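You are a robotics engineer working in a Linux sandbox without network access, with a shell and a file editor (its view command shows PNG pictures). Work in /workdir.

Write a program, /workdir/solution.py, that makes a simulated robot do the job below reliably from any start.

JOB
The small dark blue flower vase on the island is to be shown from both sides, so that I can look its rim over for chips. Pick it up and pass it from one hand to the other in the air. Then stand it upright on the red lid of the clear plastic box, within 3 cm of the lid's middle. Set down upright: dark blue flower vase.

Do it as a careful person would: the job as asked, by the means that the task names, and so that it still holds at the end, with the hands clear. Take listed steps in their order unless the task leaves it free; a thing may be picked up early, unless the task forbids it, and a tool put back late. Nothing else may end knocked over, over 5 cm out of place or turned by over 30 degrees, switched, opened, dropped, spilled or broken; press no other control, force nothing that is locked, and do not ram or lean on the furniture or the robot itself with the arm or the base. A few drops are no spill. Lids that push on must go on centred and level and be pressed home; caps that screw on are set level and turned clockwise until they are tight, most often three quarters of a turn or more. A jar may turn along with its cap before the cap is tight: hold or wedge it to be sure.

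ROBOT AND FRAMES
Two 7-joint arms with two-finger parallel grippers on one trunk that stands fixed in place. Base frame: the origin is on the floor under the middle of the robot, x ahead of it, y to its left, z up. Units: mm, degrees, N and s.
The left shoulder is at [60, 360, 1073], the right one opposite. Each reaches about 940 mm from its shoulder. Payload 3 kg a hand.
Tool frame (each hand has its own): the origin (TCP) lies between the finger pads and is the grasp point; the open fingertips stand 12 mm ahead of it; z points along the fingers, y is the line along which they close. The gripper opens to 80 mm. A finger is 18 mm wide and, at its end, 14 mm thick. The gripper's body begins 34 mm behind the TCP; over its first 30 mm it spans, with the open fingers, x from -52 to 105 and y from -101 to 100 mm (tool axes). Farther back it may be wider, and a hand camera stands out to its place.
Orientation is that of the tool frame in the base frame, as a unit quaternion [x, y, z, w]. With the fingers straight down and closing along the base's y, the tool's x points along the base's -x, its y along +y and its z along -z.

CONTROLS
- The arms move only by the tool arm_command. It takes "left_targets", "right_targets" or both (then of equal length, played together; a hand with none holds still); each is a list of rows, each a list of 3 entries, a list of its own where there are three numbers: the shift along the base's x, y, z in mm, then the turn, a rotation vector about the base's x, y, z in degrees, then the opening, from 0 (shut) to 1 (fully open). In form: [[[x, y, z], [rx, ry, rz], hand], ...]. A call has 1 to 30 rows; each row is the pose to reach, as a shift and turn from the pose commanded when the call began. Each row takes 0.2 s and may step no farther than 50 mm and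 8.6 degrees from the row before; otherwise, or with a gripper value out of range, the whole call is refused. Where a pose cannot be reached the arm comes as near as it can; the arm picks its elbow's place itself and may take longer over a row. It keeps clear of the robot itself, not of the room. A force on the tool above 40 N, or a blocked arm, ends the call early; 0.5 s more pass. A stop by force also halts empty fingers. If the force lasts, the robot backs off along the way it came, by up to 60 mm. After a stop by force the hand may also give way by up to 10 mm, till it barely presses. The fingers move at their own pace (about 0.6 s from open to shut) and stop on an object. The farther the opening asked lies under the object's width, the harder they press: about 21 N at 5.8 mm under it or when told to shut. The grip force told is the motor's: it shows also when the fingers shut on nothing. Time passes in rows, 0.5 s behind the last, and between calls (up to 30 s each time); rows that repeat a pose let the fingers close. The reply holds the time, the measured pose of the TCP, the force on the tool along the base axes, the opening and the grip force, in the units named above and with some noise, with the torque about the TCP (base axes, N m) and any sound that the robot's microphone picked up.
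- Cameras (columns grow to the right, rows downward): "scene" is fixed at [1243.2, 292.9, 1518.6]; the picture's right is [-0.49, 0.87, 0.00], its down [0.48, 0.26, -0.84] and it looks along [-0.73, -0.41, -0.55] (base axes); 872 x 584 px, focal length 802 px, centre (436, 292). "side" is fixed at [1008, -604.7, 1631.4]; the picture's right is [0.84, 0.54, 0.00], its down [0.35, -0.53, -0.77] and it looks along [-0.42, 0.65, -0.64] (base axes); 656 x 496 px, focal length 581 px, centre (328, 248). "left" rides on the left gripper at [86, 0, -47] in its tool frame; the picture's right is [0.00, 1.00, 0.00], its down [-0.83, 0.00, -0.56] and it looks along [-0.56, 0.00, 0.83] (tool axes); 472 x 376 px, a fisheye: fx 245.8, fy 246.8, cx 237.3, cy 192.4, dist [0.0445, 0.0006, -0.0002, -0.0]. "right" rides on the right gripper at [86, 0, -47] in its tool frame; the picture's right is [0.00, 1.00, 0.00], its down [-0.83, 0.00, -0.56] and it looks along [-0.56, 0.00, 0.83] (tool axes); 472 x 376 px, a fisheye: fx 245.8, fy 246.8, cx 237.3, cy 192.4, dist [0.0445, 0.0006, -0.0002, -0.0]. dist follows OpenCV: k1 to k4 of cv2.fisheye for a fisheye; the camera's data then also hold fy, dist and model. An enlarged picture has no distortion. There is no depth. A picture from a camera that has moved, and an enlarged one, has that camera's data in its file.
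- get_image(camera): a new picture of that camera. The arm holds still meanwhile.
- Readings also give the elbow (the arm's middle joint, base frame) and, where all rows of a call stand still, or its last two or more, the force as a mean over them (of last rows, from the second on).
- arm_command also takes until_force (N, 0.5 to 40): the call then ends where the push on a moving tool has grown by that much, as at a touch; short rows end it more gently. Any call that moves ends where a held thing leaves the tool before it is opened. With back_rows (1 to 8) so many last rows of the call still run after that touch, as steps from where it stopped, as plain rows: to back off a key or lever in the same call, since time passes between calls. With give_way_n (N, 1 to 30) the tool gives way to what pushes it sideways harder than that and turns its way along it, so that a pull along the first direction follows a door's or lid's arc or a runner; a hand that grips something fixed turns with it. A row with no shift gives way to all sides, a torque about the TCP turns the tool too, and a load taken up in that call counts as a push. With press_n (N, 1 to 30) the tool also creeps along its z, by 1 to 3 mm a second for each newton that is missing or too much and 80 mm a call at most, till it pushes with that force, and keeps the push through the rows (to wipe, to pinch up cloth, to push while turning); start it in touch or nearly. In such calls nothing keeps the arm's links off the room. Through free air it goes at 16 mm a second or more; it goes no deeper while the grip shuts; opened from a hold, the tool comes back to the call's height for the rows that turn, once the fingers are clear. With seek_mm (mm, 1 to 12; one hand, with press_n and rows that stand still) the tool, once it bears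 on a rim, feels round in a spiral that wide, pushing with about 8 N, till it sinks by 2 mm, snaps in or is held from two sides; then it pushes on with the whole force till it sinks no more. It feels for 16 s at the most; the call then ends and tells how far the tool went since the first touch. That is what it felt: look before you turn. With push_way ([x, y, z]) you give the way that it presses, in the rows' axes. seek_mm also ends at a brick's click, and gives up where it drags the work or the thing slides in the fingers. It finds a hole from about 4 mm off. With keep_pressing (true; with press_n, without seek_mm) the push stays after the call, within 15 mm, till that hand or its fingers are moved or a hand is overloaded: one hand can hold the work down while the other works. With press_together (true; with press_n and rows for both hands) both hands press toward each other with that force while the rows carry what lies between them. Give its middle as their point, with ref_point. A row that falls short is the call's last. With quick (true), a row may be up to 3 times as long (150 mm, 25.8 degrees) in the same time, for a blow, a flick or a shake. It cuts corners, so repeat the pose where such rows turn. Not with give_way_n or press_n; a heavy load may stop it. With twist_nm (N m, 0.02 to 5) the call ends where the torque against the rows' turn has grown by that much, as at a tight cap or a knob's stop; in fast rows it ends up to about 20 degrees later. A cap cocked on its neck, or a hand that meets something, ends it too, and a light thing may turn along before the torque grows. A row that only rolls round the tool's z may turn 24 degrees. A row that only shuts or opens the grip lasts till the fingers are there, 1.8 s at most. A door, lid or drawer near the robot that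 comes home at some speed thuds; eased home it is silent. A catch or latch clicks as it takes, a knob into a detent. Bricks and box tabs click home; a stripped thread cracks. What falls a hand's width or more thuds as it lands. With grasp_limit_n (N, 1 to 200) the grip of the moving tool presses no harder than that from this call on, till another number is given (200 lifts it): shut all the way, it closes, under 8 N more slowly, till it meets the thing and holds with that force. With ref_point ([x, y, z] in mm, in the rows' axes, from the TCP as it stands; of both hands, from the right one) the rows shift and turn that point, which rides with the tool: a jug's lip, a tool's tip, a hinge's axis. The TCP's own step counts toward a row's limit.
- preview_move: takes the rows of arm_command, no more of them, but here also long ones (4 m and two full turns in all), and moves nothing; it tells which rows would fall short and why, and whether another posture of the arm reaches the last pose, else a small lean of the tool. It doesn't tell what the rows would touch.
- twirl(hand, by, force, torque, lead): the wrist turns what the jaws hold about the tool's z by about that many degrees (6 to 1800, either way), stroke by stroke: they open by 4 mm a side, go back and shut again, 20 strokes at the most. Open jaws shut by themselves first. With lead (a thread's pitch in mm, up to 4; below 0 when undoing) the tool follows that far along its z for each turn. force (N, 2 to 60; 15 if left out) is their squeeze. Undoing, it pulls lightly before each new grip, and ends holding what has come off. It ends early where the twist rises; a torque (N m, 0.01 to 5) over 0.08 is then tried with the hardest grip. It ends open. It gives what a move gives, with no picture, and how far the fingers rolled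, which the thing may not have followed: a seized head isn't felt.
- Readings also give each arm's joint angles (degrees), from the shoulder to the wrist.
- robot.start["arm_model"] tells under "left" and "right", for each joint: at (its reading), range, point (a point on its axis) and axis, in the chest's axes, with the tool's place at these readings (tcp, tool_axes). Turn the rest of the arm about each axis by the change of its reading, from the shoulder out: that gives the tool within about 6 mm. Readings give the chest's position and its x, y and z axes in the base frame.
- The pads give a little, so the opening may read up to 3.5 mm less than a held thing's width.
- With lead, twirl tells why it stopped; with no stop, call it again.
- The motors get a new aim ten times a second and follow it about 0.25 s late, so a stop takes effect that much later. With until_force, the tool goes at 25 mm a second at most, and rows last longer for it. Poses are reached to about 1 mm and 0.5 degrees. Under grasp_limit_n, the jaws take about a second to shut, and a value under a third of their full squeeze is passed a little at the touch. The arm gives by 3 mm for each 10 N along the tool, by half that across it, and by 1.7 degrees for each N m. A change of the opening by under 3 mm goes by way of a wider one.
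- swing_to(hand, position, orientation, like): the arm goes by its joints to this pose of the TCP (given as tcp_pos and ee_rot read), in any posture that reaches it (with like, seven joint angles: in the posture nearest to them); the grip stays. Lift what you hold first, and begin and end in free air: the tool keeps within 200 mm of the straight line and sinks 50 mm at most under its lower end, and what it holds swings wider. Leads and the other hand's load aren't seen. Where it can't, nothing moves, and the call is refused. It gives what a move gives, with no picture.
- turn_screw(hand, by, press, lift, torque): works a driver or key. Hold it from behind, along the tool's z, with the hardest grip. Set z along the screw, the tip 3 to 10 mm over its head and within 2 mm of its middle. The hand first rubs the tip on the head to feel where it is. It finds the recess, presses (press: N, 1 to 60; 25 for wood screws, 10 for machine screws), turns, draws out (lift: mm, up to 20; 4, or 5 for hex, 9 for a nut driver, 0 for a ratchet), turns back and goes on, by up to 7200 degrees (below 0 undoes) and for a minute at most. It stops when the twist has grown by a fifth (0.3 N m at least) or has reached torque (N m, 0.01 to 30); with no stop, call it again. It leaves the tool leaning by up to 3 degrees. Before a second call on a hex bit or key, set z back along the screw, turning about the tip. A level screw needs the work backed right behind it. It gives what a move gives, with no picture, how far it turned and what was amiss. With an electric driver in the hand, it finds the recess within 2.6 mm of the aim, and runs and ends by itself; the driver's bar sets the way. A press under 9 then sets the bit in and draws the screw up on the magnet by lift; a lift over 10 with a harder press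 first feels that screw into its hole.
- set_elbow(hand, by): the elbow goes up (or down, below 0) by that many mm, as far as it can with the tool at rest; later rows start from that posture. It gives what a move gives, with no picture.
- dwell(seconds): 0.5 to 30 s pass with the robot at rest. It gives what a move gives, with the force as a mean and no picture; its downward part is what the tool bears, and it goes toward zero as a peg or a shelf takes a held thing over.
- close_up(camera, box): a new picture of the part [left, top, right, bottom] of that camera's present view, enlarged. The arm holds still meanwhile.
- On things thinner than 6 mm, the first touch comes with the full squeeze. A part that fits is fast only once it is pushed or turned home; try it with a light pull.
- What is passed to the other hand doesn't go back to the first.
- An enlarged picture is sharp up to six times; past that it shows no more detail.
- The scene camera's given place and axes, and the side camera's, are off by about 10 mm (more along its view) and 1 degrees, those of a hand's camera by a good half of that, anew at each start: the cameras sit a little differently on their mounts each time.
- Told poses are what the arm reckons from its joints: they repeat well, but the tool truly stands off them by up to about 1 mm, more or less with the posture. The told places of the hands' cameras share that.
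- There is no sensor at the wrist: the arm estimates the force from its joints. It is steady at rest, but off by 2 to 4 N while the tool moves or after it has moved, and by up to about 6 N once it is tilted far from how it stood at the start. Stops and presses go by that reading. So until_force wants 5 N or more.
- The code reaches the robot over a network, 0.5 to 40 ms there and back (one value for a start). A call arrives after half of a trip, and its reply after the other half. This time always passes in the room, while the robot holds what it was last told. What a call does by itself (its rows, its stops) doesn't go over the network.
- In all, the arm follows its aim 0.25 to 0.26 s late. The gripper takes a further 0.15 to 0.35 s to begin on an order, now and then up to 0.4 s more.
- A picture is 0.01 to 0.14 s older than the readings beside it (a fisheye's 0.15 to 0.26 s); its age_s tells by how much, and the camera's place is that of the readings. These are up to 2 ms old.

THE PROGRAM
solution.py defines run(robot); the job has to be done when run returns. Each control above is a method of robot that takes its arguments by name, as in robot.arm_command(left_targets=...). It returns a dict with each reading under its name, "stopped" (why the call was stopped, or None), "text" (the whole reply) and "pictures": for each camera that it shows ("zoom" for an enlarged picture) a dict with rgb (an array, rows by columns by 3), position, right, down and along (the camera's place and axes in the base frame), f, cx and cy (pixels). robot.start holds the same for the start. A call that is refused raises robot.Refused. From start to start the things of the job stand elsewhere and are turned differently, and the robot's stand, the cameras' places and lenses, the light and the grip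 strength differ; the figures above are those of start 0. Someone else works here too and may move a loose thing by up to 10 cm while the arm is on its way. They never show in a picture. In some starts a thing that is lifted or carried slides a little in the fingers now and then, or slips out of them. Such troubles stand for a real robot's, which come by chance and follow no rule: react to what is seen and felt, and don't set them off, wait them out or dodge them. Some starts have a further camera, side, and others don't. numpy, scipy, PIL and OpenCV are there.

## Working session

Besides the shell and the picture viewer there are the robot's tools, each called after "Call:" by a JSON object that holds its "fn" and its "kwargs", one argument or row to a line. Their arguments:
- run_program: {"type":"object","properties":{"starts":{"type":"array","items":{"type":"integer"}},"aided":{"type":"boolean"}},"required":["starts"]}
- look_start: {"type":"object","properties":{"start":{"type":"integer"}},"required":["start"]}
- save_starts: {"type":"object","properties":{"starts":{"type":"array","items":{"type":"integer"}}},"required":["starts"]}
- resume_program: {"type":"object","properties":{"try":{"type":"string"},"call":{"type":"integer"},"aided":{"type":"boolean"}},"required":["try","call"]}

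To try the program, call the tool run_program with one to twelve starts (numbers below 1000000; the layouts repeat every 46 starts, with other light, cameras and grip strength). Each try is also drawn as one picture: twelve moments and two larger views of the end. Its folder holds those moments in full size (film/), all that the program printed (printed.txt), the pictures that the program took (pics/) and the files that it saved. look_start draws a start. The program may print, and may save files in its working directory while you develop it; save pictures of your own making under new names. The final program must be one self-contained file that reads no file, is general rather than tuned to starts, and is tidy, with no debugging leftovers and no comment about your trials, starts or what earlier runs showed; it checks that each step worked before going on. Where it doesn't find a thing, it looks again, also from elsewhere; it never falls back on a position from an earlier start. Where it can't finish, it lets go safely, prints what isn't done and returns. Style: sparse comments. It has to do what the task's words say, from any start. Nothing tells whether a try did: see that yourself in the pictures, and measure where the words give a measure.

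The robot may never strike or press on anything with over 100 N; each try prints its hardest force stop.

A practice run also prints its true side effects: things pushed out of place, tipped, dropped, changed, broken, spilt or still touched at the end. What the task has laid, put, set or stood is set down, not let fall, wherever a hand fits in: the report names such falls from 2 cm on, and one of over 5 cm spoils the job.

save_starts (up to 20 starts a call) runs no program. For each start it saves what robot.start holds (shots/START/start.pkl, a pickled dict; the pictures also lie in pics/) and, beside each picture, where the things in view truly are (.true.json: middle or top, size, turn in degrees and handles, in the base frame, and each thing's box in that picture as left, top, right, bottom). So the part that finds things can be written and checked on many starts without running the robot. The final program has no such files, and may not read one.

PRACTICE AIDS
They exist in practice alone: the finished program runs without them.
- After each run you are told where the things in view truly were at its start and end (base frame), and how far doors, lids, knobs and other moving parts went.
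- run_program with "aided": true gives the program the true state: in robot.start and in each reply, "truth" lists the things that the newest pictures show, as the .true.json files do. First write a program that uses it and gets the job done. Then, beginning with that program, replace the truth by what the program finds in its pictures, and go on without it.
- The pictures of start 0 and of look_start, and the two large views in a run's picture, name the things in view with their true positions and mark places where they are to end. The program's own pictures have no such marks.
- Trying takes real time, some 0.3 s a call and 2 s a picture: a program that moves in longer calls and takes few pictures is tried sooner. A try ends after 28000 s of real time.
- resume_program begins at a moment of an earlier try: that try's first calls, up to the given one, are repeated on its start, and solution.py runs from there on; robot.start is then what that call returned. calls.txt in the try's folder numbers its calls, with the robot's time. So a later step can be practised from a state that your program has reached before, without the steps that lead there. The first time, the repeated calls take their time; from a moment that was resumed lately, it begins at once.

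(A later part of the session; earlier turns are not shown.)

```bash
cd /workdir && cat dev/build.sh && wc -l dev/p1.py dev/p2.py && cat dev/p1.py
```

```text
#!/bin/bash
cd /workdir; cat dev/p1.py dev/p2.py > dev/final.py
cat dev/final.py "$@" > solution.py; python3 -c "import ast;ast.parse(open('solution.py').read())"; python3 -c "import solution"
  475 dev/p1.py
  593 dev/p2.py
 1068 total
"""Pass the dark blue vase from the left hand to the right and stand it on the red lid."""
from collections import namedtuple
from itertools import chain, islice, product

import cv2
import numpy as np
from scipy.optimize import least_squares
from scipy.spatial.transform import Rotation

ORIGIN, UP = np.zeros(3), np.array([0.0, 0.0, 1.0])
HANDS = ("left", "right")
SIDE = {"left": 1, "right": -1}
OTHER = {"left": "right", "right": "left"}

PROFILE = [(0, 22), (30, 30), (85, 12.5), (115, 14.5)]  # vase: height, radius
BELLY, NECK, RIM = 30, 97, 115                          # heights on the vase
BORE = 12.5
LYING = 100                                             # tilt of a vase on its side
LID_HALF = np.array([82, 49])
LID_TOP, LID_SEAT = 68, 64.5                            # above the counter
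THING_HEIGHT = 90                                       # allowed for other things on the counter
VASE_DOUBT = (30, 30, 1, 0.3, 0.3, 40)
HELD_DOUBT = (3, 3, 10, 3, 3, 0.1)
LID_DOUBT = (30, 30, 1.5, 0.1, 0.1, 40)


# ---------------------------------------------------------------- geometry

def unit(v):
    return v / np.linalg.norm(v, axis=-1, keepdims=True)


def turn(vector):
    return Rotation.from_rotvec(vector).as_matrix()


def yaw(degrees):
    return turn(UP * np.radians(degrees))


def pitch(degrees):
    return turn([0, np.radians(degrees), 0])


def lying(heading):
    return yaw(heading) @ pitch(LYING)


def span(a, b):
    return np.linalg.norm((a - b)[..., :2], axis=-1)


class Pose(namedtuple("Pose", "p R")):
    def __call__(self, points):
        return points @ self.R.T + self.p

    def __mul__(self, other):
        return Pose(self(other.p), self.R @ other.R)

    def local(self, points):
        return (points - self.p) @ self.R

    def inverse(self):
        return Pose(-self.p @ self.R, self.R.T)

    def moved(self, shift):
        return Pose(self.p + shift, self.R)

    @property
    def z(self):
        return self.R[:, 2]

    @property
    def tilt(self):
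        return np.degrees(np.arccos(np.clip(self.R[2, 2], -1, 1)))


def heading_of(pose):
    """The yaw of a frame that was pitched and then yawed."""
    return np.degrees(np.arctan2(-pose.R[0, 1], pose.R[1, 1]))


def hand_boxes(width):
    """The hand as boxes in its tool frame: fingertips, links, body, plug, wrist, camera."""
    w = width / 2
    fingers = [[(-9, s * a, z0), (9, s * b, z1)]
               for a, b, z0, z1 in ((w, w + 15, -8, 11), (w + 4, w + 27, -36, -8)) for s in (1, -1)]
    rest = [[(-28, -101, -100), (28, 101, -34)], [(-52, -17, -80), (-20, 17, -34)],
            [(-46, -46, -230), (46, 46, -100)], [(20, -20, -75), (105, 20, -34)]]
    return np.sort(np.array(fingers + rest, float), axis=1)


def ring(radius, z, count=40):
    a = np.arange(count) * 2 * np.pi / count
    return np.stack([radius * np.cos(a), radius * np.sin(a), np.full(count, z)], 1)


def rounded(half, corner, z):
    arc = ring(corner, z, 32)
    return arc + np.sign(np.round(arc, 6) + 1e-9) * [*(half - corner), 0]


def corners(*ranges):
    return np.array(list(product(*ranges)), float)


def plan_grid(middle, half, cell):
    x, y = np.meshgrid(*[np.arange(-h, h, cell) for h in half], indexing="ij")
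    return middle + np.stack([x, y, 0 * x], -1)


# ------------------------------------------------------------------ vision

# Convex parts about the origin, a loop that shows inside the outline, and
# a picture tone in which the thing is darker than what is behind it.
Shape = namedtuple("Shape", "parts loop tone")

RINGS = [ring(r, z - BELLY) for z, r in PROFILE]
VASE = Shape([np.vstack(RINGS[:3]), np.vstack(RINGS[2:])], ring(BORE, RIM - BELLY), "warm")
LID = Shape([np.vstack([rounded(LID_HALF, 27, z) for z in (-17, 0)])]
            + [corners((s * 82, s * 84), (-25, 25), (-25, -8)) for s in (1, -1)], None, "pale")


def pads(width):
    a = np.linspace(0, np.pi, 9)
    side = np.vstack([np.stack([9 * np.cos(a), 2.8 + 9 * np.sin(a)], 1), [[-9, -6.4], [9, -6.4]]])
    return Shape([np.vstack([np.insert(side, 1, s * (width / 2 + t), 1) for t in (0.3, 10.2)])
                  for s in (1, -1)], None, "bright")


class View:
    """A hand camera's picture, with where both hands were when it was taken."""

    def __init__(self, picture, hand, tools, widths):
        self.picture, self.tool, self.width = picture, tools[hand], widths[hand]
        self.covers = [(tools[h], hand_boxes(widths[h])[:-1 if h == hand else None]) for h in HANDS]
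        self.rgb = picture["rgb"].astype(np.float32)
        red, green, blue = cv2.split(self.rgb)
        warmth = np.log((red + 8) / (blue + 8))
        self.tones = {"bright": np.log(self.rgb.max(-1) + 8),
                      "warm": np.log(red + 8) + 3 * np.clip(warmth - np.median(warmth), -0.35, 0.15),
                      "pale": np.minimum(np.log((green + 4) / (red + 4)), 0)}
        self.scale = np.array([picture["f"], picture["fy"]])
        self.centre = np.array([picture["cx"], picture["cy"]])
        self.mounted(np.zeros(6), masked=False)

    def mounted(self, error, masked=True):
        axes = np.stack([self.picture[k] for k in ("right", "down", "along")], 1)
        self.eye = self.picture["position"] + axes @ error[:3]
        self.R = axes @ turn(error[3:])
        self.depth = self.hand_depth() if masked else None
        return self

    def bend(self, angle):
        return angle * np.polyval([*self.picture["dist"][::-1], 1], angle * angle)

    def hand_depth(self):
        """Distance to the hands for every second pixel; 0 outside the lens's circle."""
        rows, columns = self.rgb.shape[:2]
        m = (np.stack(np.meshgrid(np.arange(0, columns, 2), np.arange(0, rows, 2)), -1)
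             - self.centre + 1e-3) / self.scale
        table = np.linspace(0, 1.5, 100)
        angle = np.interp(np.linalg.norm(m, axis=-1), self.bend(table), table)
        rays = np.dstack([unit(m) * np.sin(angle)[..., None], np.cos(angle)]) @ self.R.T
        depth = np.where(angle < 1.05, 1e4, 0)
        for tool, boxes in self.covers:
            eye = tool.local(self.eye)[:, None, None]
            slope = 1 / (np.moveaxis(rays @ tool.R, -1, 0) + 1e-9)
            for low, high in boxes[..., None, None]:
                a, b = (low - 1 - eye) * slope, (high + 1 - eye) * slope
                near, far = np.minimum(a, b).max(0), np.maximum(a, b).min(0)
                depth = np.where((0 < near) & (near < far), np.minimum(depth, near), depth)
        return depth.astype(np.float32)

    def project(self, points):
        d = (points - self.eye) @ self.R
        r = np.hypot(d[..., 0], d[..., 1]) + 1e-9
        angle = np.minimum(np.arctan2(r, d[..., 2]), 1.5)
        return d[..., :2] * (self.bend(angle) / r)[..., None] * self.scale + self.centre

    def sample(self, image, points):
        """The image at a 2-d array of points; nan where they are out of sight."""
        uv = self.project(points).astype(np.float32)
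        values = cv2.remap(image, uv, None, cv2.INTER_LINEAR, borderValue=(np.nan,) * 4)
        if self.depth is not None:
            depth = cv2.remap(self.depth, uv / 2, None, cv2.INTER_NEAREST)
            values[depth < np.linalg.norm(points - self.eye, axis=-1)] = np.nan
        return values

    def pixel(self, point):
        return np.linalg.norm(point - self.eye) / self.scale[0]


def outline(eye, shape, pose, step):
    """Points on the shape's outline as seen from eye, and their outward normals."""
    look = unit(pose.p - eye)
    across = unit(np.cross(look, np.eye(3)[np.argmin(abs(look))]))
    basis = np.stack([across, np.cross(look, across), look], 1)

    def flat(points):
        d = (points - eye) @ basis
        return d[:, :2] * np.linalg.norm(pose.p - eye) / np.maximum(d[:, 2:], 1)

    parts = [pose(p) for p in shape.parts]
    if shape.loop is not None and unit(eye - pose(shape.loop[0])) @ pose.z > 0.3:
        parts.append(pose(shape.loop))
    hulls = [p[cv2.convexHull(flat(p).astype(np.float32), returnPoints=False).ravel()] for p in parts]
    points, normals = [], []
    for i, hull in enumerate(hulls):
        edge = np.roll(hull, -1, 0) - hull
        length = np.r_[0, np.cumsum(np.linalg.norm(flat(hull + edge) - flat(hull), axis=1))]
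        t = np.arange(step / 2, length[-1], step)
        k = np.searchsorted(length, t) - 1
        x = hull[k] + edge[k] * ((t - length[k]) / np.diff(length)[k])[:, None]
        keep = np.ones(len(x), bool)
        for j, other in enumerate(hulls):
            if j != i and i < len(shape.parts):
                e, d = unit(flat(np.roll(other, -1, 0)) - flat(other)), flat(x)[:, None] - flat(other)
                keep &= (e[:, 0] * d[..., 1] - e[:, 1] * d[..., 0]).min(1) < -0.2
        points.append(x[keep])
        normals.append(unit(np.cross(edge[k], x - eye))[keep])
    return np.vstack(points), np.vstack(normals)


def peak(a, b, c):
    return np.clip((a - c) / np.minimum(2 * (a + c - 2 * b), -1e-6), -1, 1)


def match(view, shape, pose, reach, step=2.5):
    """Outline points in sight, their normals, the offset of the edge next to each and its weight."""
    points, normals = outline(view.eye, shape, pose, step)
    pixel = view.pixel(pose.p)
    gap = max(reach / 12, pixel / 2)
    k, n = max(2, round(max(2 * pixel, reach / 2, 1.5) / gap)), max(2, int(np.ceil(reach / gap)))
    s = np.arange(-n - k, n + k + 1) * gap
    across = np.exp(view.sample(view.tones[shape.tone], points[:, None] + s[:, None] * normals[:, None]))
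    seen = np.isfinite(across).all(1)
    weights = np.exp(-0.5 * (np.arange(1, k + 1) / (0.6 * k)) ** 2)
    windows = np.lib.stride_tricks.sliding_window_view(across, 2 * k + 1, 1)[seen]
    outer, inner = windows[..., k + 1:] @ weights, windows[..., :k] @ weights[::-1]
    rise = (outer - inner) / (outer + inner).mean(1, keepdims=True)
    s = s[k:-k]
    j = np.clip((rise * np.exp(-0.5 * (s / reach) ** 2)).argmax(1), 1, 2 * n - 1)
    i = np.arange(len(j))
    offset = s[j] + gap * peak(rise[i, j - 1], rise[i, j], rise[i, j + 1])
    trust = np.clip(rise[i, j] / 0.3, 0, 1) / np.hypot(1, 3 * offset / max(reach, 2 * pixel))
    return points[seen], normals[seen], offset, trust / max(pixel, 0.7)


def contrast(views, shape, pose, shifts=np.zeros((1, 3)), band=1.5):
    """For each shift of the pose, how well its outline shows: -1 to 1, near 0 where it is out of sight."""
    total, count = 0.0, 0.2
    for view in views:
        points, normals = outline(view.eye, shape, pose, 2 * band)
        width = max(band, 1.3 * view.pixel(pose.p))
        inner, outer = [sum(view.sample(view.tones[shape.tone], points + s * normals + shifts[:, None])
                            for s in (side * width, side * width * 2)) / 2 for side in (-1, 1)]
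        rise = np.clip((outer - inner) / 0.6, -1, 1)
        total, count = total + np.nan_to_num(rise).mean(1), count + np.isfinite(rise).mean(1)
    return total / count


def fit(views, shape, pose, doubt, pivot):
    """Move the pose onto the edges; doubt is along x, y, z (mm) and about them (degrees) at the pivot."""
    stiffness = 5 / np.r_[doubt[:3], np.radians(doubt[3:])]
    x, now, pivot = np.zeros(6), pose, pose(pivot)
    for reach in (4, 4, 3, 3, 2, 2):
        rows, wanted = [np.diag(stiffness)], [-stiffness * x]
        for view in views:
            points, normals, offset, trust = match(view, shape, now, reach)
            rows.append(np.hstack([normals, np.cross(points - pivot - x[:3], normals)]) * trust[:, None])
            wanted.append(offset * trust)
        x += np.linalg.lstsq(np.vstack(rows), np.concatenate(wanted), rcond=None)[0]
        now = Pose(pivot + x[:3], turn(x[3:])) * pose.moved(-pivot)
    return now


def best(scored):
    return max(scored, key=lambda pair: pair[1], default=(None, 0))


def search(views, shape, guesses, within, doubt, pivot=ORIGIN):
    """The pose near one of the guesses that fits the pictures best, and its contrast."""
    shifts = corners(*[np.arange(-w, w + 1, 5) for w in within])
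    rough = []
    for guess in guesses:
        score = contrast(views, shape, guess, shifts, band=3.5)
        rough.append((guess.moved(shifts[score.argmax()]), score.max()))
    rough.sort(key=lambda r: -r[1])
    fine = [fit(views, shape, pose, doubt, pivot) for pose, _ in rough[:4]]
    return best((pose, contrast(views, shape, pose)[0]) for pose in fine)


def search_vase(views, guesses, within, doubt=VASE_DOUBT, pivot=ORIGIN):
    """The vase has to be both bluer and darker than what is round it."""
    vase, blue = search(views, VASE, guesses, within, doubt, pivot)
    return vase, min(blue, contrast(views, VASE._replace(tone="bright"), vase)[0] + 0.2)


def grain(view, grid):
    level = np.log(np.nan_to_num(view.sample(view.rgb, grid).mean(-1)) + 10)
    return cv2.GaussianBlur(level, (0, 0), 0.8) - cv2.GaussianBlur(level, (0, 0), 5)


def parallax(views, height):
    """Camera turn and counter height from the counter's grain in two views a step apart in y."""
    grid = plan_grid(np.r_[(views[0].eye + views[1].eye)[:2] / 2 + [250, 0], height], (350, 400), 2.0)
    a, b = [grain(view, grid) for view in views]
    pairs = []
    for i, j in product(range(20, a.shape[0] - 20, 12), range(36, a.shape[1] - 36, 12)):
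        m = cv2.matchTemplate(b[i - 16:i + 17, j - 32:j + 33], a[i - 12:i + 13, j - 12:j + 13],
                              cv2.TM_CCOEFF_NORMED)
        k, n = np.unravel_index(m.argmax(), m.shape)
        if m[k, n] > 0.7 and 0 < k < 8 and 0 < n < 40:
            shift = np.array([k - 4 + peak(*m[k - 1:k + 2, n]), n - 20 + peak(*m[k, n - 1:n + 2]), 0])
            pairs.append([grid[i, j], grid[i, j] + 2 * shift])
    if len(pairs) < 40:
        return None
    pairs = np.array(pairs)
    shifts = pairs[:, 1, 1] - pairs[:, 0, 1]
    usual = shifts[np.argmax((abs(shifts[:, None] - shifts) < 2).sum(1))]
    pairs = pairs[abs(shifts - usual) < 4]

    def miss(x):
        hits = []
        for k, view in enumerate(views):
            rays = (pairs[:, k] - view.eye) @ view.R @ (view.R @ turn(x[:3])).T
            hits.append(view.eye + rays * (x[3] - view.eye[2]) / rays[:, 2:])
        return np.r_[(hits[0] - hits[1])[:, :2].ravel() / 0.3, x[:3] / 0.01]

    x = least_squares(miss, [0, 0, 0, height], loss="cauchy", x_scale=[0.01, 0.01, 0.01, 5]).x
    return x[:3], x[3], pairs[:, 0]


def mount_error(views, camera_turn):
    """Where the camera really sits, from where it sees its own finger pads."""
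    error = np.r_[0, 0, 0, camera_turn]
    side = np.arange(-12, 12.1, 1.5)
    shifts = corners(side, side, np.arange(-24, 24.1, 2))
    score = 0
    for view in views:
        points, normals = outline(view.mounted(error, masked=False).eye, pads(view.width), view.tool, 3)
        level = cv2.GaussianBlur(view.tones["bright"], (0, 0), 1.5)
        points = points - (shifts @ view.R.T)[:, None]
        rise = view.sample(level, points + 1.2 * normals) - view.sample(level, points - 1.2 * normals)
        score = score + np.clip(np.nan_to_num(rise), -0.3, 0.6).mean(1)
    error[:3] = shifts[score.argmax()]
    for reach in (2, 1.5, 1, 1):
        rows, wanted = [], []
        for view in views:
            view.mounted(error, masked=False)
            _, normals, offset, trust = match(view, pads(view.width), view.tool, reach, step=1.5)
            rows.append(-(normals @ view.R) * trust[:, None])
            wanted.append(offset * trust)
        error[:3] += np.linalg.lstsq(np.vstack(rows), np.concatenate(wanted), rcond=None)[0]
    return error


class Counter:
    """A plan of the counter top: its extent, the box and whatever else stands on it."""
    CELL = 4

    def __init__(self, height, bare_points):
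        self.height, self.bare_points = height, bare_points
        self.grid = plan_grid(np.array([800, 0, height]), (440, 680), self.CELL)
        self.spots = self.grid[::4, ::4].reshape(-1, 3)
        self.ever_bare = np.zeros(self.grid.shape[:2], bool)
        self.lid = self.to_edge = self.to_thing = None

    def cells(self, points):
        return np.round((points - self.grid[0, 0])[..., :2] / self.CELL).astype(np.int32)

    def at(self, layer, points):
        i = np.clip(self.cells(points), 0, np.array(layer.shape) - 1)
        return layer[i[..., 0], i[..., 1]]

    def distance(self, free):
        return cv2.distanceTransform(np.pad(free, 1).astype(np.uint8), cv2.DIST_L2, 5)[1:-1, 1:-1] * self.CELL

    def bare(self, view):
        """Where the view shows the counter's own colour and grain, and where it shows anything."""
        level = view.tones["bright"]
        fine = abs(cv2.GaussianBlur(level, (0, 0), 0.8) - cv2.GaussianBlur(level, (0, 0), 2.5))
        layers = np.dstack([np.log(cv2.GaussianBlur(view.rgb, (0, 0), 2.5) + 8),
                            np.log(cv2.GaussianBlur(fine, (0, 0), 3) + 1e-3)])
        d = view.sample(layers, self.grid) - np.nanmedian(view.sample(layers, self.bare_points[None])[0], 0)
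        colour = d[..., :3]
        return ((colour.mean(-1) > -0.4) & (np.ptp(colour, axis=-1) < 0.2) & (d[..., 3] > -0.9),
                np.isfinite(d[..., 0]))

    def chart_extent(self, views):
        for view in views:
            self.ever_bare |= self.bare(view)[0]
        solid = cv2.morphologyEx(self.ever_bare.astype(np.uint8), cv2.MORPH_OPEN, np.ones((9, 9)))
        self.to_edge = self.distance(cv2.morphologyEx(solid, cv2.MORPH_CLOSE, np.ones((3, 75))))

    def chart_things(self, views, vase):
        box = self.lid(corners((-84, 84), (-49, 49), (-LID_TOP, 0)))
        bare, odd = False, False
        for view in views:
            known = np.zeros(self.ever_bare.shape, np.uint8)
            for points in (box, vase(np.vstack(RINGS))):
                rays = points - view.eye
                cells = self.cells(view.eye + rays * (self.height - view.eye[2]) / rays[:, 2:])
                cv2.fillConvexPoly(known, cv2.convexHull(cells[:, ::-1].copy()), 1)
            empty, seen = self.bare(view)
            bare, odd = bare | empty, odd | (seen & (cv2.dilate(known, np.ones((9, 9))) == 0))
        things = (odd & ~bare & (self.to_edge > 30) & (self.to_box(self.grid) > 60)).astype(np.uint8)
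        self.to_thing = self.distance(cv2.morphologyEx(things, cv2.MORPH_OPEN, np.ones((5, 5))) == 0)

    def dark_spots(self, views, tone, height, radius, count):
        """Places that high over the counter that look darker than what is round them at that radius."""
        grid = self.grid[::2, ::2] + height * UP
        total, weight = 0.0, 0.3
        for view in views:
            level = cv2.GaussianBlur(np.exp(view.tones[tone]), (0, 0), 2)
            level = np.minimum(level / np.nanmedian(view.sample(level, self.bare_points[None])), 1)
            ray = unit(grid - view.eye)
            u = unit(np.cross(ray, UP))
            inner, outer = [np.sort([view.sample(level, grid + a * u + b * np.cross(ray, u))
                                     for a, b, _ in ring(r, 0, 8)], 0) for r in (radius / 3, radius)]
            rise = outer[2:4].mean(0) - inner[:7].mean(0)
            total, weight = total + np.nan_to_num(rise), weight + np.isfinite(rise)
        score = (total / weight * (self.at(self.to_edge, grid) > 15)).astype(np.float32)
        tops = (score == cv2.dilate(score, np.ones((9, 9)))) & (score > 0.05)
        return grid[tops][np.argsort(-score[tops])[:count]]

    def find_lid(self, views):
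        spots = self.dark_spots(views, "pale", LID_TOP - 8, 105, 3)
        return best(search(views, LID, [Pose(spot + 8 * UP, yaw(a)) for a in range(0, 180, 15)],
                           (40, 40, 0), LID_DOUBT) for spot in spots)

    def find_vase(self, views, near):
        spots = list(self.dark_spots(views, "warm", BELLY, 45, 5))
        spots += [self.lid(np.array([x, 0, LID_SEAT - LID_TOP + BELLY])) for x in (-40, 40)]
        turns = [np.eye(3)] + [lying(a) for a in range(0, 360, 20)]
        found = [search_vase(views, [Pose(spot, R) for R in turns], (40, 40, 0)) for spot in spots]
        return best((vase, score - max(span(vase.p, near) - 250, 0) / 2000) for vase, score in found)

    def to_box(self, points):
        d = self.lid.local(points)
        d = np.concatenate([abs(d[..., :2]) - [84, 49], d[..., 2:]], -1)
        return np.linalg.norm(np.maximum(d, 0), axis=-1) + np.minimum(d.max(-1), 0)

    def clearance(self, points):
        """How far the points are from the box and the other things."""
        things = np.maximum(self.at(self.to_thing, points) - 15, points[:, 2] - self.height - THING_HEIGHT)
        return min(things.min(), self.to_box(points).min())

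    def free_spots(self, point, cost, count):
        """Indices of spots some way apart, with room round them and near the point, the best first."""
        spots = self.spots
        cost = (cost + 0.3 * span(spots, point) + np.maximum(220 - self.at(self.to_edge, spots), 0)
                + 4 * np.maximum(110 - self.at(self.to_edge, spots), 0)
                + 4 * np.maximum(150 - self.to_box(spots), 0)
                + 4 * np.maximum(120 - self.at(self.to_thing, spots), 0))
        for _ in range(count):
            i = cost.argmin()
            cost[span(spots, spots[i]) < 45] = np.inf
            yield i

    def follow_lid(self, views):
        lid, score = search(views, LID, [self.lid], (0, 0, 0), LID_DOUBT)
        if score < 0.6:
            guesses = [self.lid.moved(shift) for shift in corners((-80, 0, 80), (-80, 0, 80), [0])]
            moved, better = search(views, LID, guesses, (40, 40, 0), LID_DOUBT)
            if better > score + 0.15:
                lid, score = moved, better
        if score > 0.5:
            self.lid = Pose(np.r_[lid.p[:2], self.height + LID_TOP], yaw(heading_of(lid)))

    def support(self, point):
        """The height of what lies under the point."""
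        on_lid = (abs(self.lid.local(point)[:2]) < LID_HALF).all()
        return self.lid.p[2] - LID_TOP + LID_SEAT if on_lid else self.height
```

```bash
cd /workdir && cat dev/p2.py
```

```text
# ------------------------------------------------------------------ motion

class Setback(Exception):
    """A step didn't work; the job goes on from where things now are."""


class Stuck(Exception):
    """The job can't be finished."""


def aim(heading, dip):
    """Tool axes for fingers that point to the heading and dip below level, camera on top."""
    return yaw(heading) @ pitch(dip) @ np.array([[0, 0, 1], [0, -1, 0], [1, 0, 0]])


def backed(tool, back, up=0):
    return tool.moved(up * UP - back * tool.z)


def grasp_at(height, dip, spin=0, roll=0, short=0):
    """A tool pose in the vase's frame."""
    return backed(Pose((height - BELLY) * UP, aim(roll, dip) @ yaw(spin)), short)


def path(start, waypoints, step, degrees=7):
    poses = []
    for a, b in zip([start, *waypoints], waypoints):
        spin = Rotation.from_matrix(b.R @ a.R.T).as_rotvec()
        n = max(np.linalg.norm(b.p - a.p) / step, np.degrees(np.linalg.norm(spin)) / degrees, 1)
        n = int(np.ceil(n - 1e-6))
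        poses += [Pose(a.p + (b.p - a.p) * k / n, turn(spin * k / n) @ a.R) for k in range(1, n + 1)]
    return poses


def swept(start, waypoints):
    """The first leg takes the wrist straight there; the TCP's own line may leave the arm's reach."""
    wrists = path(start * WRIST, [waypoints[0] * WRIST], 400, 20)
    return [pose * WRIST.inverse() for pose in wrists] + list(waypoints[1:])


def lowest(vase):
    return vase(VASE_POINTS)[:, 2].min()


def raised(vase, level):
    return vase.moved((level - lowest(vase)) * UP)


def upright(vase):
    axis = np.cross(vase.z, UP) + 1e-9
    return Pose(vase.p, turn(unit(axis) * np.radians(vase.tilt)) @ vase.R)


def radius_at(height):
    return np.interp(height, *zip(*PROFILE))


def surface(boxes):
    points = [corners(*[np.linspace(a, b, int((b - a) / 25) + 2) for a, b in zip(*box)]) for box in boxes]
    return np.vstack([p[((p == box[0]) | (p == box[1])).any(1)] for p, box in zip(points, boxes)])


VASE_POINTS = np.vstack([ring(radius_at(z), z - BELLY, 16) for z in (0, BELLY, 58, 85, RIM)])
NECK_POINT = (NECK - BELLY) * UP
HAND_POINTS = surface(hand_boxes(80))
LOOKING_DOWN = aim(180, 90)
WRIST = Pose(-210 * UP, np.eye(3))
WRIST_OFFSET, ARM_LENGTH = 88, 716


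class Arms:
    def __init__(self, robot):
        self.robot, self.state = robot, dict(robot.start)
        self.opening = dict.fromkeys(HANDS, 1.0)
        self.mount = dict.fromkeys(HANDS, np.zeros(6))
        chest = Pose(np.array(self.state["chest position"]), np.array(self.state["chest axes"]).T)
        self.shoulder = {h: chest(np.array(self.state["arm_model"][h]["point"][1])) for h in HANDS}

    def call(self, name, **arguments):
        reply = getattr(self.robot, name)(**arguments)
        self.state.update(reply)
        return reply

    def tool(self, hand):
        return Pose(np.array(self.state[f"{hand}_tcp_pos"], float),
                    Rotation.from_quat(self.state[f"{hand}_ee_rot"]).as_matrix())

    def width(self, hand):
        return self.state[f"{hand}_grip_width"]

    def holds(self, hand):
        return self.opening[hand] == 0 and self.width(hand) > 15

    def rows(self, hand, poses):
        now = self.tool(hand)
        return {f"{hand}_targets": [
            [(pose.p - now.p).tolist(), Rotation.from_matrix(pose.R @ now.R.T).as_rotvec(degrees=True).tolist(),
             self.opening[hand]] for pose in poses]}

    def command(self, hand, poses, **options):
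        return self.call("arm_command", **self.rows(hand, poses), **options)["stopped"]

    def stretch(self, hand, tool):
        """The least distance from the shoulder to the wrist's joint."""
        x, y, z = (tool * WRIST).local(self.shoulder[hand])
        return np.hypot(np.hypot(x, y) - WRIST_OFFSET, z)

    def reaches(self, hand, waypoints):
        if max(self.stretch(hand, tool) for tool in waypoints) > ARM_LENGTH:
            return False
        poses = path(self.tool(hand), swept(self.tool(hand), waypoints), 400, 60)
        try:
            return "every row is in reach" in self.robot.preview_move(**self.rows(hand, poses))["text"]
        except self.robot.Refused:
            return False

    def way(self, hand, waypoints):
        """The waypoints, where need be led in by the middle of the wrist's turning range, or None."""
        ends = [self.tool(hand).p, waypoints[0].p]
        near = min(ends, key=lambda p: span(p, self.shoulder[hand]))
        middle = Pose(np.r_[near[:2], max(p[2] for p in ends)],
                      aim(self.bearing(hand, near) + 135 * SIDE[hand], 90))
        return next((way for way in (waypoints, [middle, *waypoints]) if self.reaches(hand, way)), None)

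    def travel(self, hand, goal, **options):
        self.move(hand, *self.way(hand, [goal]) or [goal], **options)

    def move(self, hand, *waypoints, step=40, slack=6, **options):
        rest = swept(self.tool(hand), waypoints)
        while rest:
            poses = path(self.tool(hand), rest, step)
            stopped = self.command(hand, poses[:30], **options)
            if stopped:
                raise Setback(f"the {hand} hand was stopped: {stopped}")
            if np.linalg.norm(self.tool(hand).p - poses[:30][-1].p) > slack:
                raise Setback(f"the {hand} hand fell short")
            rest = poses[30:]

    def grip(self, hand, width):
        self.opening[hand] = min(width / 80, 1.0)
        self.command(hand, [self.tool(hand)] * 3)

    def release(self, hand):
        """Open by steps, so that the pads don't drag what they held."""
        width = self.width(hand)
        for wider in (width + 3.3, width + 6.6, width + 10, width + 15, 80):
            self.grip(hand, wider)

    def look(self, *hands):
        self.call("dwell", seconds=0.5)
        views = []
        for hand in hands:
            picture = self.call("get_image", camera=hand)["pictures"][hand]
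            view = View(picture, hand, {h: self.tool(h) for h in HANDS}, {h: self.width(h) for h in HANDS})
            views.append(view.mounted(self.mount[hand]))
        return views

    def bearing(self, hand, points):
        d = points - self.shoulder[hand]
        return np.degrees(np.arctan2(d[..., 1], d[..., 0]))

    def headings(self, hand, point):
        """Headings across the forearm; pointed along it, a level hand has its wrist on the counter."""
        return [self.bearing(hand, point) - SIDE[hand] * a for a in (40, 50, 32, 60, 25, 72)]


# ----------------------------------------------------------------- the job

Meeting = namedtuple("Meeting", "spot headings")
Plan = namedtuple("Plan", "hand vase grasp route meeting", defaults=[None])

GIVING, FINGER_GAP = 94, 24  # one hand holds just over the waist, the other under it
HIGHEST_HOLD = RIM - 4
GIVING_GRASP, TAKING_GRASP = grasp_at(GIVING, 8), grasp_at(GIVING - FINGER_GAP, 5)
STANDING_GRASPS = [grasp_at(NECK, dip) for dip in (8, 35, 60)]
RAISING_GRASPS = [grasp_at(NECK, dip, spin, short=4) for dip, spin in ((8, 0), (25, 180), (45, 180), (25, 0))]
FETCHING_GRASPS = [grasp_at(BELLY, dip, spin, roll, short=8) for roll in (0, -12, 12, -24, 24)
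                   for dip in (-10, -25, 5, -40, 15, -55) for spin in (0, 180)]
CARRY_HEIGHT, PASS_HEIGHT = 25, 56
CEILINGS = (50, 135)  # routes that stay low come first: the vase stays upright after a short fall
SLIDE_ROOM = 22


class Job:
    def __init__(self, robot):
        self.arms = Arms(robot)
        self.counter = self.vase = None
        self.in_hand, self.seen_width = {}, {}
        self.passed = False

    def do(self):
        self.survey(self.calibrate())
        for _ in range(10):
            try:
                self.handle()
            except Setback as setback:
                print(f"Looking again, as {setback}.")
            self.let_go()
            self.survey()
            if self.passed and self.stands_on_lid():
                return
        raise Stuck("it didn't work in ten attempts")

    def handle(self):
        plan = self.pick()
        self.carry(plan.hand, plan.route)
        if plan.vase.tilt > 45 > self.vase.tilt:
            self.straighten(plan.hand)
        if plan.meeting:
            self.pass_over(plan.meeting)
        if self.passed and self.vase.tilt < 45:
            self.place()

    def stands_on_lid(self):
        lid = self.counter.lid
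        return self.vase.tilt < 10 and span(self.vase.p, lid.p) < 22 and lowest(self.vase) > lid.p[2] - 15

    # -- looking

    def calibrate(self):
        """Find how the hand cameras sit and how high the counter is; gives the views taken."""
        arms = self.arms
        for _ in range(3):
            views, heights, bare = [], [], []
            for hand in HANDS:
                arms.mount[hand] = np.zeros(6)
                pair = arms.look(hand)
                outward = SIDE[hand] if abs(arms.tool(hand).p[1]) < 420 else -SIDE[hand]
                arms.move(hand, arms.tool(hand).moved([0, 80 * outward, 0]), slack=30)
                pair += arms.look(hand)
                found = parallax([view.mounted(np.zeros(6), masked=False) for view in pair],
                                 arms.shoulder[hand][2] - 170)
                if found:
                    arms.mount[hand] = mount_error(pair, found[0])
                    views += [view.mounted(arms.mount[hand]) for view in pair]
                    heights.append(found[1] + pair[0].eye[2] - pair[0].picture["position"][2])
                    bare.append(found[2])
            if len(heights) == 2 and np.ptp(heights) < 8:
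                bare = np.vstack(bare)
                bare[:, 2] = np.mean(heights)
                self.counter = Counter(np.mean(heights), bare)
                return views
            for hand in HANDS:
                arms.move(hand, arms.tool(hand).moved([60, 0, 0]), slack=100)
        raise Stuck("the counter can't be made out")

    def hover(self, middle, apart):
        """Bring the hands high over the counter, to either side of the middle."""
        for hand in sorted(HANDS, key=lambda h: SIDE[h] * (self.arms.tool(h).p[1] - middle[1])):
            side = SIDE[hand]
            place = [np.clip(middle[0] - 150, 450, 700), side * np.clip(side * middle[1] + apart, -60, 600),
                     self.counter.height + 310]
            try:
                self.arms.travel(hand, Pose(np.array(place), LOOKING_DOWN), slack=80)
            except Setback as setback:
                print(f"Going on from here, as {setback}.")

    def survey(self, views=None):
        counter = self.counter
        middle = self.vase.p if self.vase else counter.grid.mean((0, 1))
        for shift in ((0, 0), (-100, -150), (-100, 150), (120, 0), (0, -300), (0, 300)):
            if not views:
                self.hover(middle + [*shift, 0], 230)
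                views = self.arms.look(*HANDS)
            counter.chart_extent(views)
            lid, score = counter.find_lid(views)
            if score > 0.5:
                counter.lid = lid
            if counter.lid:
                vase, score = counter.find_vase(views, middle + [*shift, 0])
                if score > 0.6:
                    self.vase = vase
                    counter.chart_things(views, vase)
                    return
            views = None
        raise Stuck("the vase can't be found" if counter.lid else "the red lid can't be found")

    def track(self, hand):
        """Look at the vase till it is seen at rest."""
        for _ in range(8):
            views, last = self.arms.look(hand), self.vase
            vase, score = search_vase(views, [last], (10, 10, 0))
            if score < 0.5 or span(vase.p, last.p) > 4:
                spins = (0,) if last.tilt < 45 else range(-40, 41, 20)
                guesses = [Pose(last.p + shift, yaw(spin) @ last.R) for spin in spins
                           for shift in corners(range(-100, 101, 50), range(-100, 101, 50), [0])]
                vase, score = best([(vase, score), search_vase(views, guesses, (25, 25, 0))])
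            moved = np.linalg.norm(vase(NECK_POINT) - last(NECK_POINT))
            if score < (0.25 if moved < 6 else 0.4):
                raise Setback("the vase isn't seen where it was")
            self.vase = Pose(np.r_[vase.p[:2], last.p[2]],
                             last.R if last.tilt < 45 else lying(heading_of(vase)))
            if moved < 4:
                self.counter.follow_lid(views)
                return
        raise Setback("the vase doesn't come to rest")

    def held(self, hand):
        if not self.arms.holds(hand):
            raise Setback(f"the vase isn't in the {hand} hand")
        self.vase = self.arms.tool(hand) * self.in_hand[hand]
        return self.vase

    def hold_height(self, hand):
        return self.in_hand[hand].inverse().p[2] + BELLY

    def sense_held(self, hand, swings=(0,)):
        """See how the vase sits in the fingers, where it may have slid or swung."""
        views = self.arms.look(*HANDS)
        tool, vase = self.arms.tool(hand), self.held(hand)
        guesses = [tool * Pose(ORIGIN, pitch(a)) * self.in_hand[hand] for a in swings]
        vase, score = search_vase(views, guesses, (0, 0, 25), HELD_DOUBT, vase.local(tool.p))
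        if score > 0.3:
            self.in_hand[hand] = tool.inverse() * vase
        self.seen_width[hand] = self.arms.width(hand)
        return views

    # -- planning

    def roomy(self, tool, margin=4):
        points = tool(HAND_POINTS)
        return min(self.counter.clearance(points), points[:, 2].min() - self.counter.height) > margin

    def clear(self, tools, margin=4):
        return all(self.roomy(tool, margin) for tool in path(tools[0], tools, 20, 15))

    def route(self, hand, vase, grasp, goal, ceiling, before=()):
        """Poses of the vase on a low, clear way to above the goal, or None."""
        counter, arms = self.counter, self.arms
        turns = [goal.R] if vase.tilt < 45 else [vase.R, goal.R]
        poses = path(vase, [Pose(np.r_[goal.p[:2], vase.p[2]], R) for R in turns], 15)
        level = max(lowest(vase), counter.support(vase.p) + CARRY_HEIGHT)
        route = [raised(vase, level)]

        def room(pose):
            return counter.clearance(pose(VASE_POINTS) - SLIDE_ROOM * UP)

        least = min(6, room(route[0]) - 0.5)
        for pose in poses:
            before_rise = level
            while room(raised(pose, level)) < least or not self.roomy(raised(pose, level) * grasp, 6):
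                level += 4
                if level > counter.height + ceiling:
                    return None
            if level > before_rise:
                route.append(raised(route[-1], level))
            route.append(raised(pose, level))
            if arms.stretch(hand, route[-1] * grasp) > ARM_LENGTH:
                return None
        checked = route[::-1][::len(route) // 10 + 1][::-1]
        return route if arms.reaches(hand, [*before, *[pose * grasp for pose in checked]]) else None

    def resting(self, spot, R, height=0):
        return raised(Pose(spot, R), self.counter.height + height)

    def can_rest(self, hand):
        vase = self.resting(*self.held(hand))
        return (vase.tilt < 10 and self.counter.clearance(vase(VASE_POINTS)) > 20
                and self.roomy(vase * self.in_hand[hand].inverse()))

    def approach(self, vase, grasp):
        """The hand's stations on its way to the vase."""
        tool = vase * grasp
        level = np.hypot(*tool.z[:2]) if vase.tilt < 45 else 0
        return [backed(tool, 130, 70 + 60 * level), backed(tool, 90, 70 * level),
                backed(tool, 70, 10 * level), backed(tool, 38), tool]

    def way_to(self, hand, vase, grasp):
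        stations = self.approach(vase, grasp)
        if self.arms.stretch(hand, stations[-1]) < ARM_LENGTH and self.clear(stations, 3):
            return self.arms.way(hand, stations)

    def taking(self, meeting):
        """The right hand's poses: waiting, ready and round the vase."""
        tool = self.resting(meeting.spot, yaw(meeting.headings["right"]), PASS_HEIGHT) * TAKING_GRASP
        return [backed(tool, 190, 150), backed(tool, 70, 20), tool]

    def meetings(self):
        """Roomy places in reach of both hands, the best first."""
        counter, arms, spots = self.counter, self.arms, self.counter.spots
        options = [{h: skew - 83 * SIDE[h] for h in HANDS} for skew in (0, -7, 7, -14, 14)]
        costs = 4.0 * np.arange(len(options))[:, None] + 0.1 * span(spots, counter.lid.p)
        for (k, headings), hand in product(enumerate(options), HANDS):
            wrists = spots + 150 * UP - 210 * yaw(headings[hand])[:, 0]
            costs[k] += 4 * np.maximum(np.linalg.norm(wrists - arms.shoulder[hand], axis=1) - 755, 0)
            costs[k] += 10 * np.maximum(35 - SIDE[hand] * (arms.bearing(hand, spots) - headings[hand]), 0)
        for i in counter.free_spots(self.vase.p, costs.min(0), 12):
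            meeting = Meeting(spots[i], options[costs[:, i].argmin()])
            tools = self.taking(meeting)
            if self.clear(tools, 6) and arms.way("right", tools):
                yield meeting

    def spots_for(self, hand, point):
        """Roomy places near the point, in easy reach of the hand."""
        spots = self.counter.spots
        cost = 3 * np.maximum(span(spots, self.arms.shoulder[hand]) - 770, 0) + 0.7 * span(spots, point)
        return spots[list(self.counter.free_spots(point, cost, 6))]

    def standing_takes(self, hand, grasps):
        for grasp, heading in product(grasps, self.arms.headings(hand, self.vase.p)):
            vase = Pose(self.vase.p, yaw(heading))
            way = self.way_to(hand, vase, grasp)
            if way:
                yield vase, grasp, way

    def passing(self, ceiling):
        for vase, grasp, way in self.standing_takes("left", [GIVING_GRASP]):
            for meeting in self.meetings():
                goal = Pose(meeting.spot, yaw(meeting.headings["left"]))
                route = self.route("left", vase, grasp, goal, ceiling, way)
                if route:
                    yield Plan("left", vase, grasp, route, meeting)

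    def shifting(self, hand, vase, grasp, way, goals, ceiling):
        for goal in goals:
            if self.clear(self.approach(goal, grasp)[2:], 3):
                route = self.route(hand, vase, grasp, goal, ceiling, way)
                if route:
                    yield Plan(hand, vase, grasp, route)

    def bringing(self, hand, ceiling):
        """Plans that stand the vase where the left hand can take it for the pass."""
        spots = [m.spot for m in islice(self.meetings(), 5) if span(m.spot, self.vase.p) > 30]
        goals = [self.resting(spot, yaw(a)) for spot in spots for a in self.arms.headings(hand, spot)]
        for take in self.standing_takes(hand, STANDING_GRASPS):
            yield from self.shifting(hand, *take, goals, ceiling)

    def raising(self, hand, vase, ceiling):
        """Plans that stand the fallen vase up."""
        goals = [self.resting(spot, yaw(self.arms.bearing(hand, spot) - SIDE[hand] * a))
                 for spot in self.spots_for(hand, vase.p) for a in (45, 70, 100, 20, -45, -80)]
        for grasp in RAISING_GRASPS:
            way = self.way_to(hand, vase, grasp)
            if way:
                yield from self.shifting(hand, vase, grasp, way, goals, ceiling)

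    def fetching(self, hand, ceiling):
        """Plans that lay the fallen vase where it can be stood up."""
        vase = self.vase
        goals = [self.resting(spot, lying(heading_of(vase) + a))
                 for spot in self.spots_for(hand, vase.p) for a in (0, -45, 45, -90, 90)]
        takes = ((grasp, self.way_to(hand, vase, grasp)) for grasp in FETCHING_GRASPS)
        for grasp, way in islice((take for take in takes if take[1]), 4):
            for plan in self.shifting(hand, vase, grasp, way, goals, ceiling):
                if any(self.raising(hand, self.resting(*plan.route[-1]), CEILINGS[-1])):
                    yield plan

    def plan(self):
        """Once the vase has been passed over, only the right hand takes it."""
        hands = ["right"] if self.passed else HANDS
        if self.vase.tilt > 45:
            self.hover(self.vase.p - [150, 0, 0], 450)
            plans = [self.raising(hand, self.vase, ceiling) for ceiling, hand in product(CEILINGS, hands)]
            plans += [self.fetching(hand, ceiling) for ceiling, hand in product(CEILINGS, hands)]
        elif self.passed:
            plans = [(Plan("right", vase, grasp, [vase.moved(CARRY_HEIGHT * UP)])
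                      for vase, grasp, _ in self.standing_takes("right", STANDING_GRASPS))]
        else:
            plans = [source for ceiling in CEILINGS
                     for source in (self.passing(ceiling), *[self.bringing(hand, ceiling) for hand in hands])]
        for plan in chain(*plans):
            return plan
        raise Stuck("there is no safe way to take the vase")

    # -- handling

    def pick(self):
        arms = self.arms
        for _ in range(5):
            plan = self.plan()
            hand, self.vase = plan.hand, plan.vase
            if plan.meeting:
                arms.travel("right", self.taking(plan.meeting)[0])
            for k in range(4):
                arms.travel(hand, self.approach(self.vase, plan.grasp)[k], step=(40, 25, 20, 15)[k])
                self.track(hand)
                if span(self.vase(NECK_POINT), plan.vase(NECK_POINT)) > 15:
                    arms.move(hand, backed(arms.tool(hand), 20 * k, 35 * k))
                    break
            else:
                arms.move(hand, self.vase * plan.grasp, step=10, until_force=12)
                arms.grip(hand, 0)
                self.in_hand[hand], self.seen_width[hand] = plan.grasp.inverse(), arms.width(hand)
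                if abs(arms.width(hand) - 2 * radius_at(plan.grasp.p[2] + BELLY)) > 6:
                    arms.release(hand)
                    raise Setback("the fingers didn't close round the vase")
                return plan._replace(route=[self.vase.moved(plan.route[0].p - plan.vase.p), *plan.route[1:]])
        raise Setback("the vase keeps moving")

    def carry(self, hand, route):
        """Follow the route in short legs; a changed opening tells that the vase has slid."""
        for i in range(0, len(route), 4):
            leg = route[i:i + 4]
            if abs(self.arms.width(hand) - self.seen_width[hand]) > 0.9:
                self.sense_held(hand)
                leg = route[max(i - 1, 0):i + 4]
            if self.hold_height(hand) > HIGHEST_HOLD and self.can_rest(hand):
                raise Setback("the vase has slid to its rim")
            self.arms.move(hand, *[pose * self.in_hand[hand].inverse() for pose in leg], step=18)
            self.held(hand)

    def straighten(self, hand):
        """The vase may have swung in the fingers while it was raised."""
        self.sense_held(hand, swings=range(-40, 41, 10))
        vase = self.held(hand)
        route = self.route(hand, vase, self.in_hand[hand].inverse(), upright(vase), CEILINGS[-1])
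        self.carry(hand, route or [])

    def pass_over(self, meeting):
        arms = self.arms
        waiting, ready, _ = self.taking(meeting)
        arms.move("right", waiting, ready, step=30)
        level = self.counter.height + PASS_HEIGHT
        for _ in range(3):
            self.carry("left", [raised(self.held("left"), level)])
            self.sense_held("left")
            if lowest(self.held("left")) > level - 4:
                break
        vase, giving = self.held("left"), self.hold_height("left")
        if not GIVING - 12 < giving < HIGHEST_HOLD or vase.tilt > 8:
            raise Setback("the vase has shifted in the left hand")
        tool = Pose(vase((giving - FINGER_GAP - BELLY) * UP), ready.R)
        arms.move("right", backed(tool, 45), tool, step=12, until_force=12)
        self.in_hand["right"] = arms.tool("right").inverse() * self.held("left")
        arms.grip("right", 0)
        self.held("left")
        if not 24 < arms.width("right") < 52:
            arms.release("right")
            raise Setback("the right hand didn't get hold of the vase")
        arms.release("left")
        self.held("right")
        self.passed = True
        arms.move("left", backed(arms.tool("left"), 60), backed(arms.tool("left"), 120, 50), step=30)

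    def place(self):
        """Carry the vase over the middle of the lid and see that it is there."""
        arms, counter = self.arms, self.counter
        for _ in range(4):
            counter.follow_lid(self.sense_held("right"))
            vase, tool, lid = self.held("right"), arms.tool("right"), counter.lid
            if span(vase.p, lid.p) < 6 and vase.tilt < 4:
                return
            grasp = self.in_hand["right"].inverse()
            now = np.degrees(np.arctan2(tool.z[1], tool.z[0]))
            headings = sorted(arms.headings("right", lid.p), key=lambda heading: abs(heading - now))
            goals = [Pose(lid.p, yaw(heading - now) @ upright(vase).R) for heading in headings]
            route = next(filter(None, (self.route("right", vase, grasp, goal, CEILINGS[-1])
                                       for goal in goals)), None)
            if not route:
                raise Setback("the right hand has no safe way to the lid")
            self.carry("right", route)

    def set_down(self, hand):
        """Lower the vase till its support is felt."""
        arms = self.arms
        vase = self.held(hand)
        gap = lowest(vase) - self.counter.support(vase.p)
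        if gap > 7:
            arms.command(hand, path(arms.tool(hand), [arms.tool(hand).moved((7 - gap) * UP)], 5), until_force=9)
        pushes = [arms.call("dwell", seconds=0.5)[f"{hand}_contact_force"][2]]
        while len(pushes) < 18 and arms.holds(hand) and pushes[-1] < min(np.median(pushes) + 4.5, 12):
            arms.command(hand, [arms.tool(hand).moved(-1.5 * UP)] * 3)
            pushes.append(arms.state[f"{hand}_contact_force"][2])

    def let_go(self):
        """Set down what is held, open both hands and draw them back."""
        arms = self.arms
        for hand in HANDS:
            if arms.holds(hand):
                self.set_down(hand)
                arms.release(hand)
            elif arms.opening[hand] < 1:
                arms.grip(hand, 80)
        for hand in HANDS:
            tool = arms.tool(hand)
            rise = self.counter.height + 250 - tool.p[2]
            if rise > 0:
                out = backed(tool, 55, 10)
                arms.command(hand, path(tool, [out], 15) + path(out, [backed(tool, 70, rise)], 35))


def run(robot):
    job = Job(robot)
    try:
        job.do()
        print("Done: the vase went from hand to hand and stands on the lid.")
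    except (Stuck, Setback, robot.Refused) as reason:
        if job.counter:
            job.let_go()
        missing = "standing it on the lid" if job.passed else "passing the vase over and standing it on the lid"
        print(f"Not done: {missing}, as {reason}.")
```

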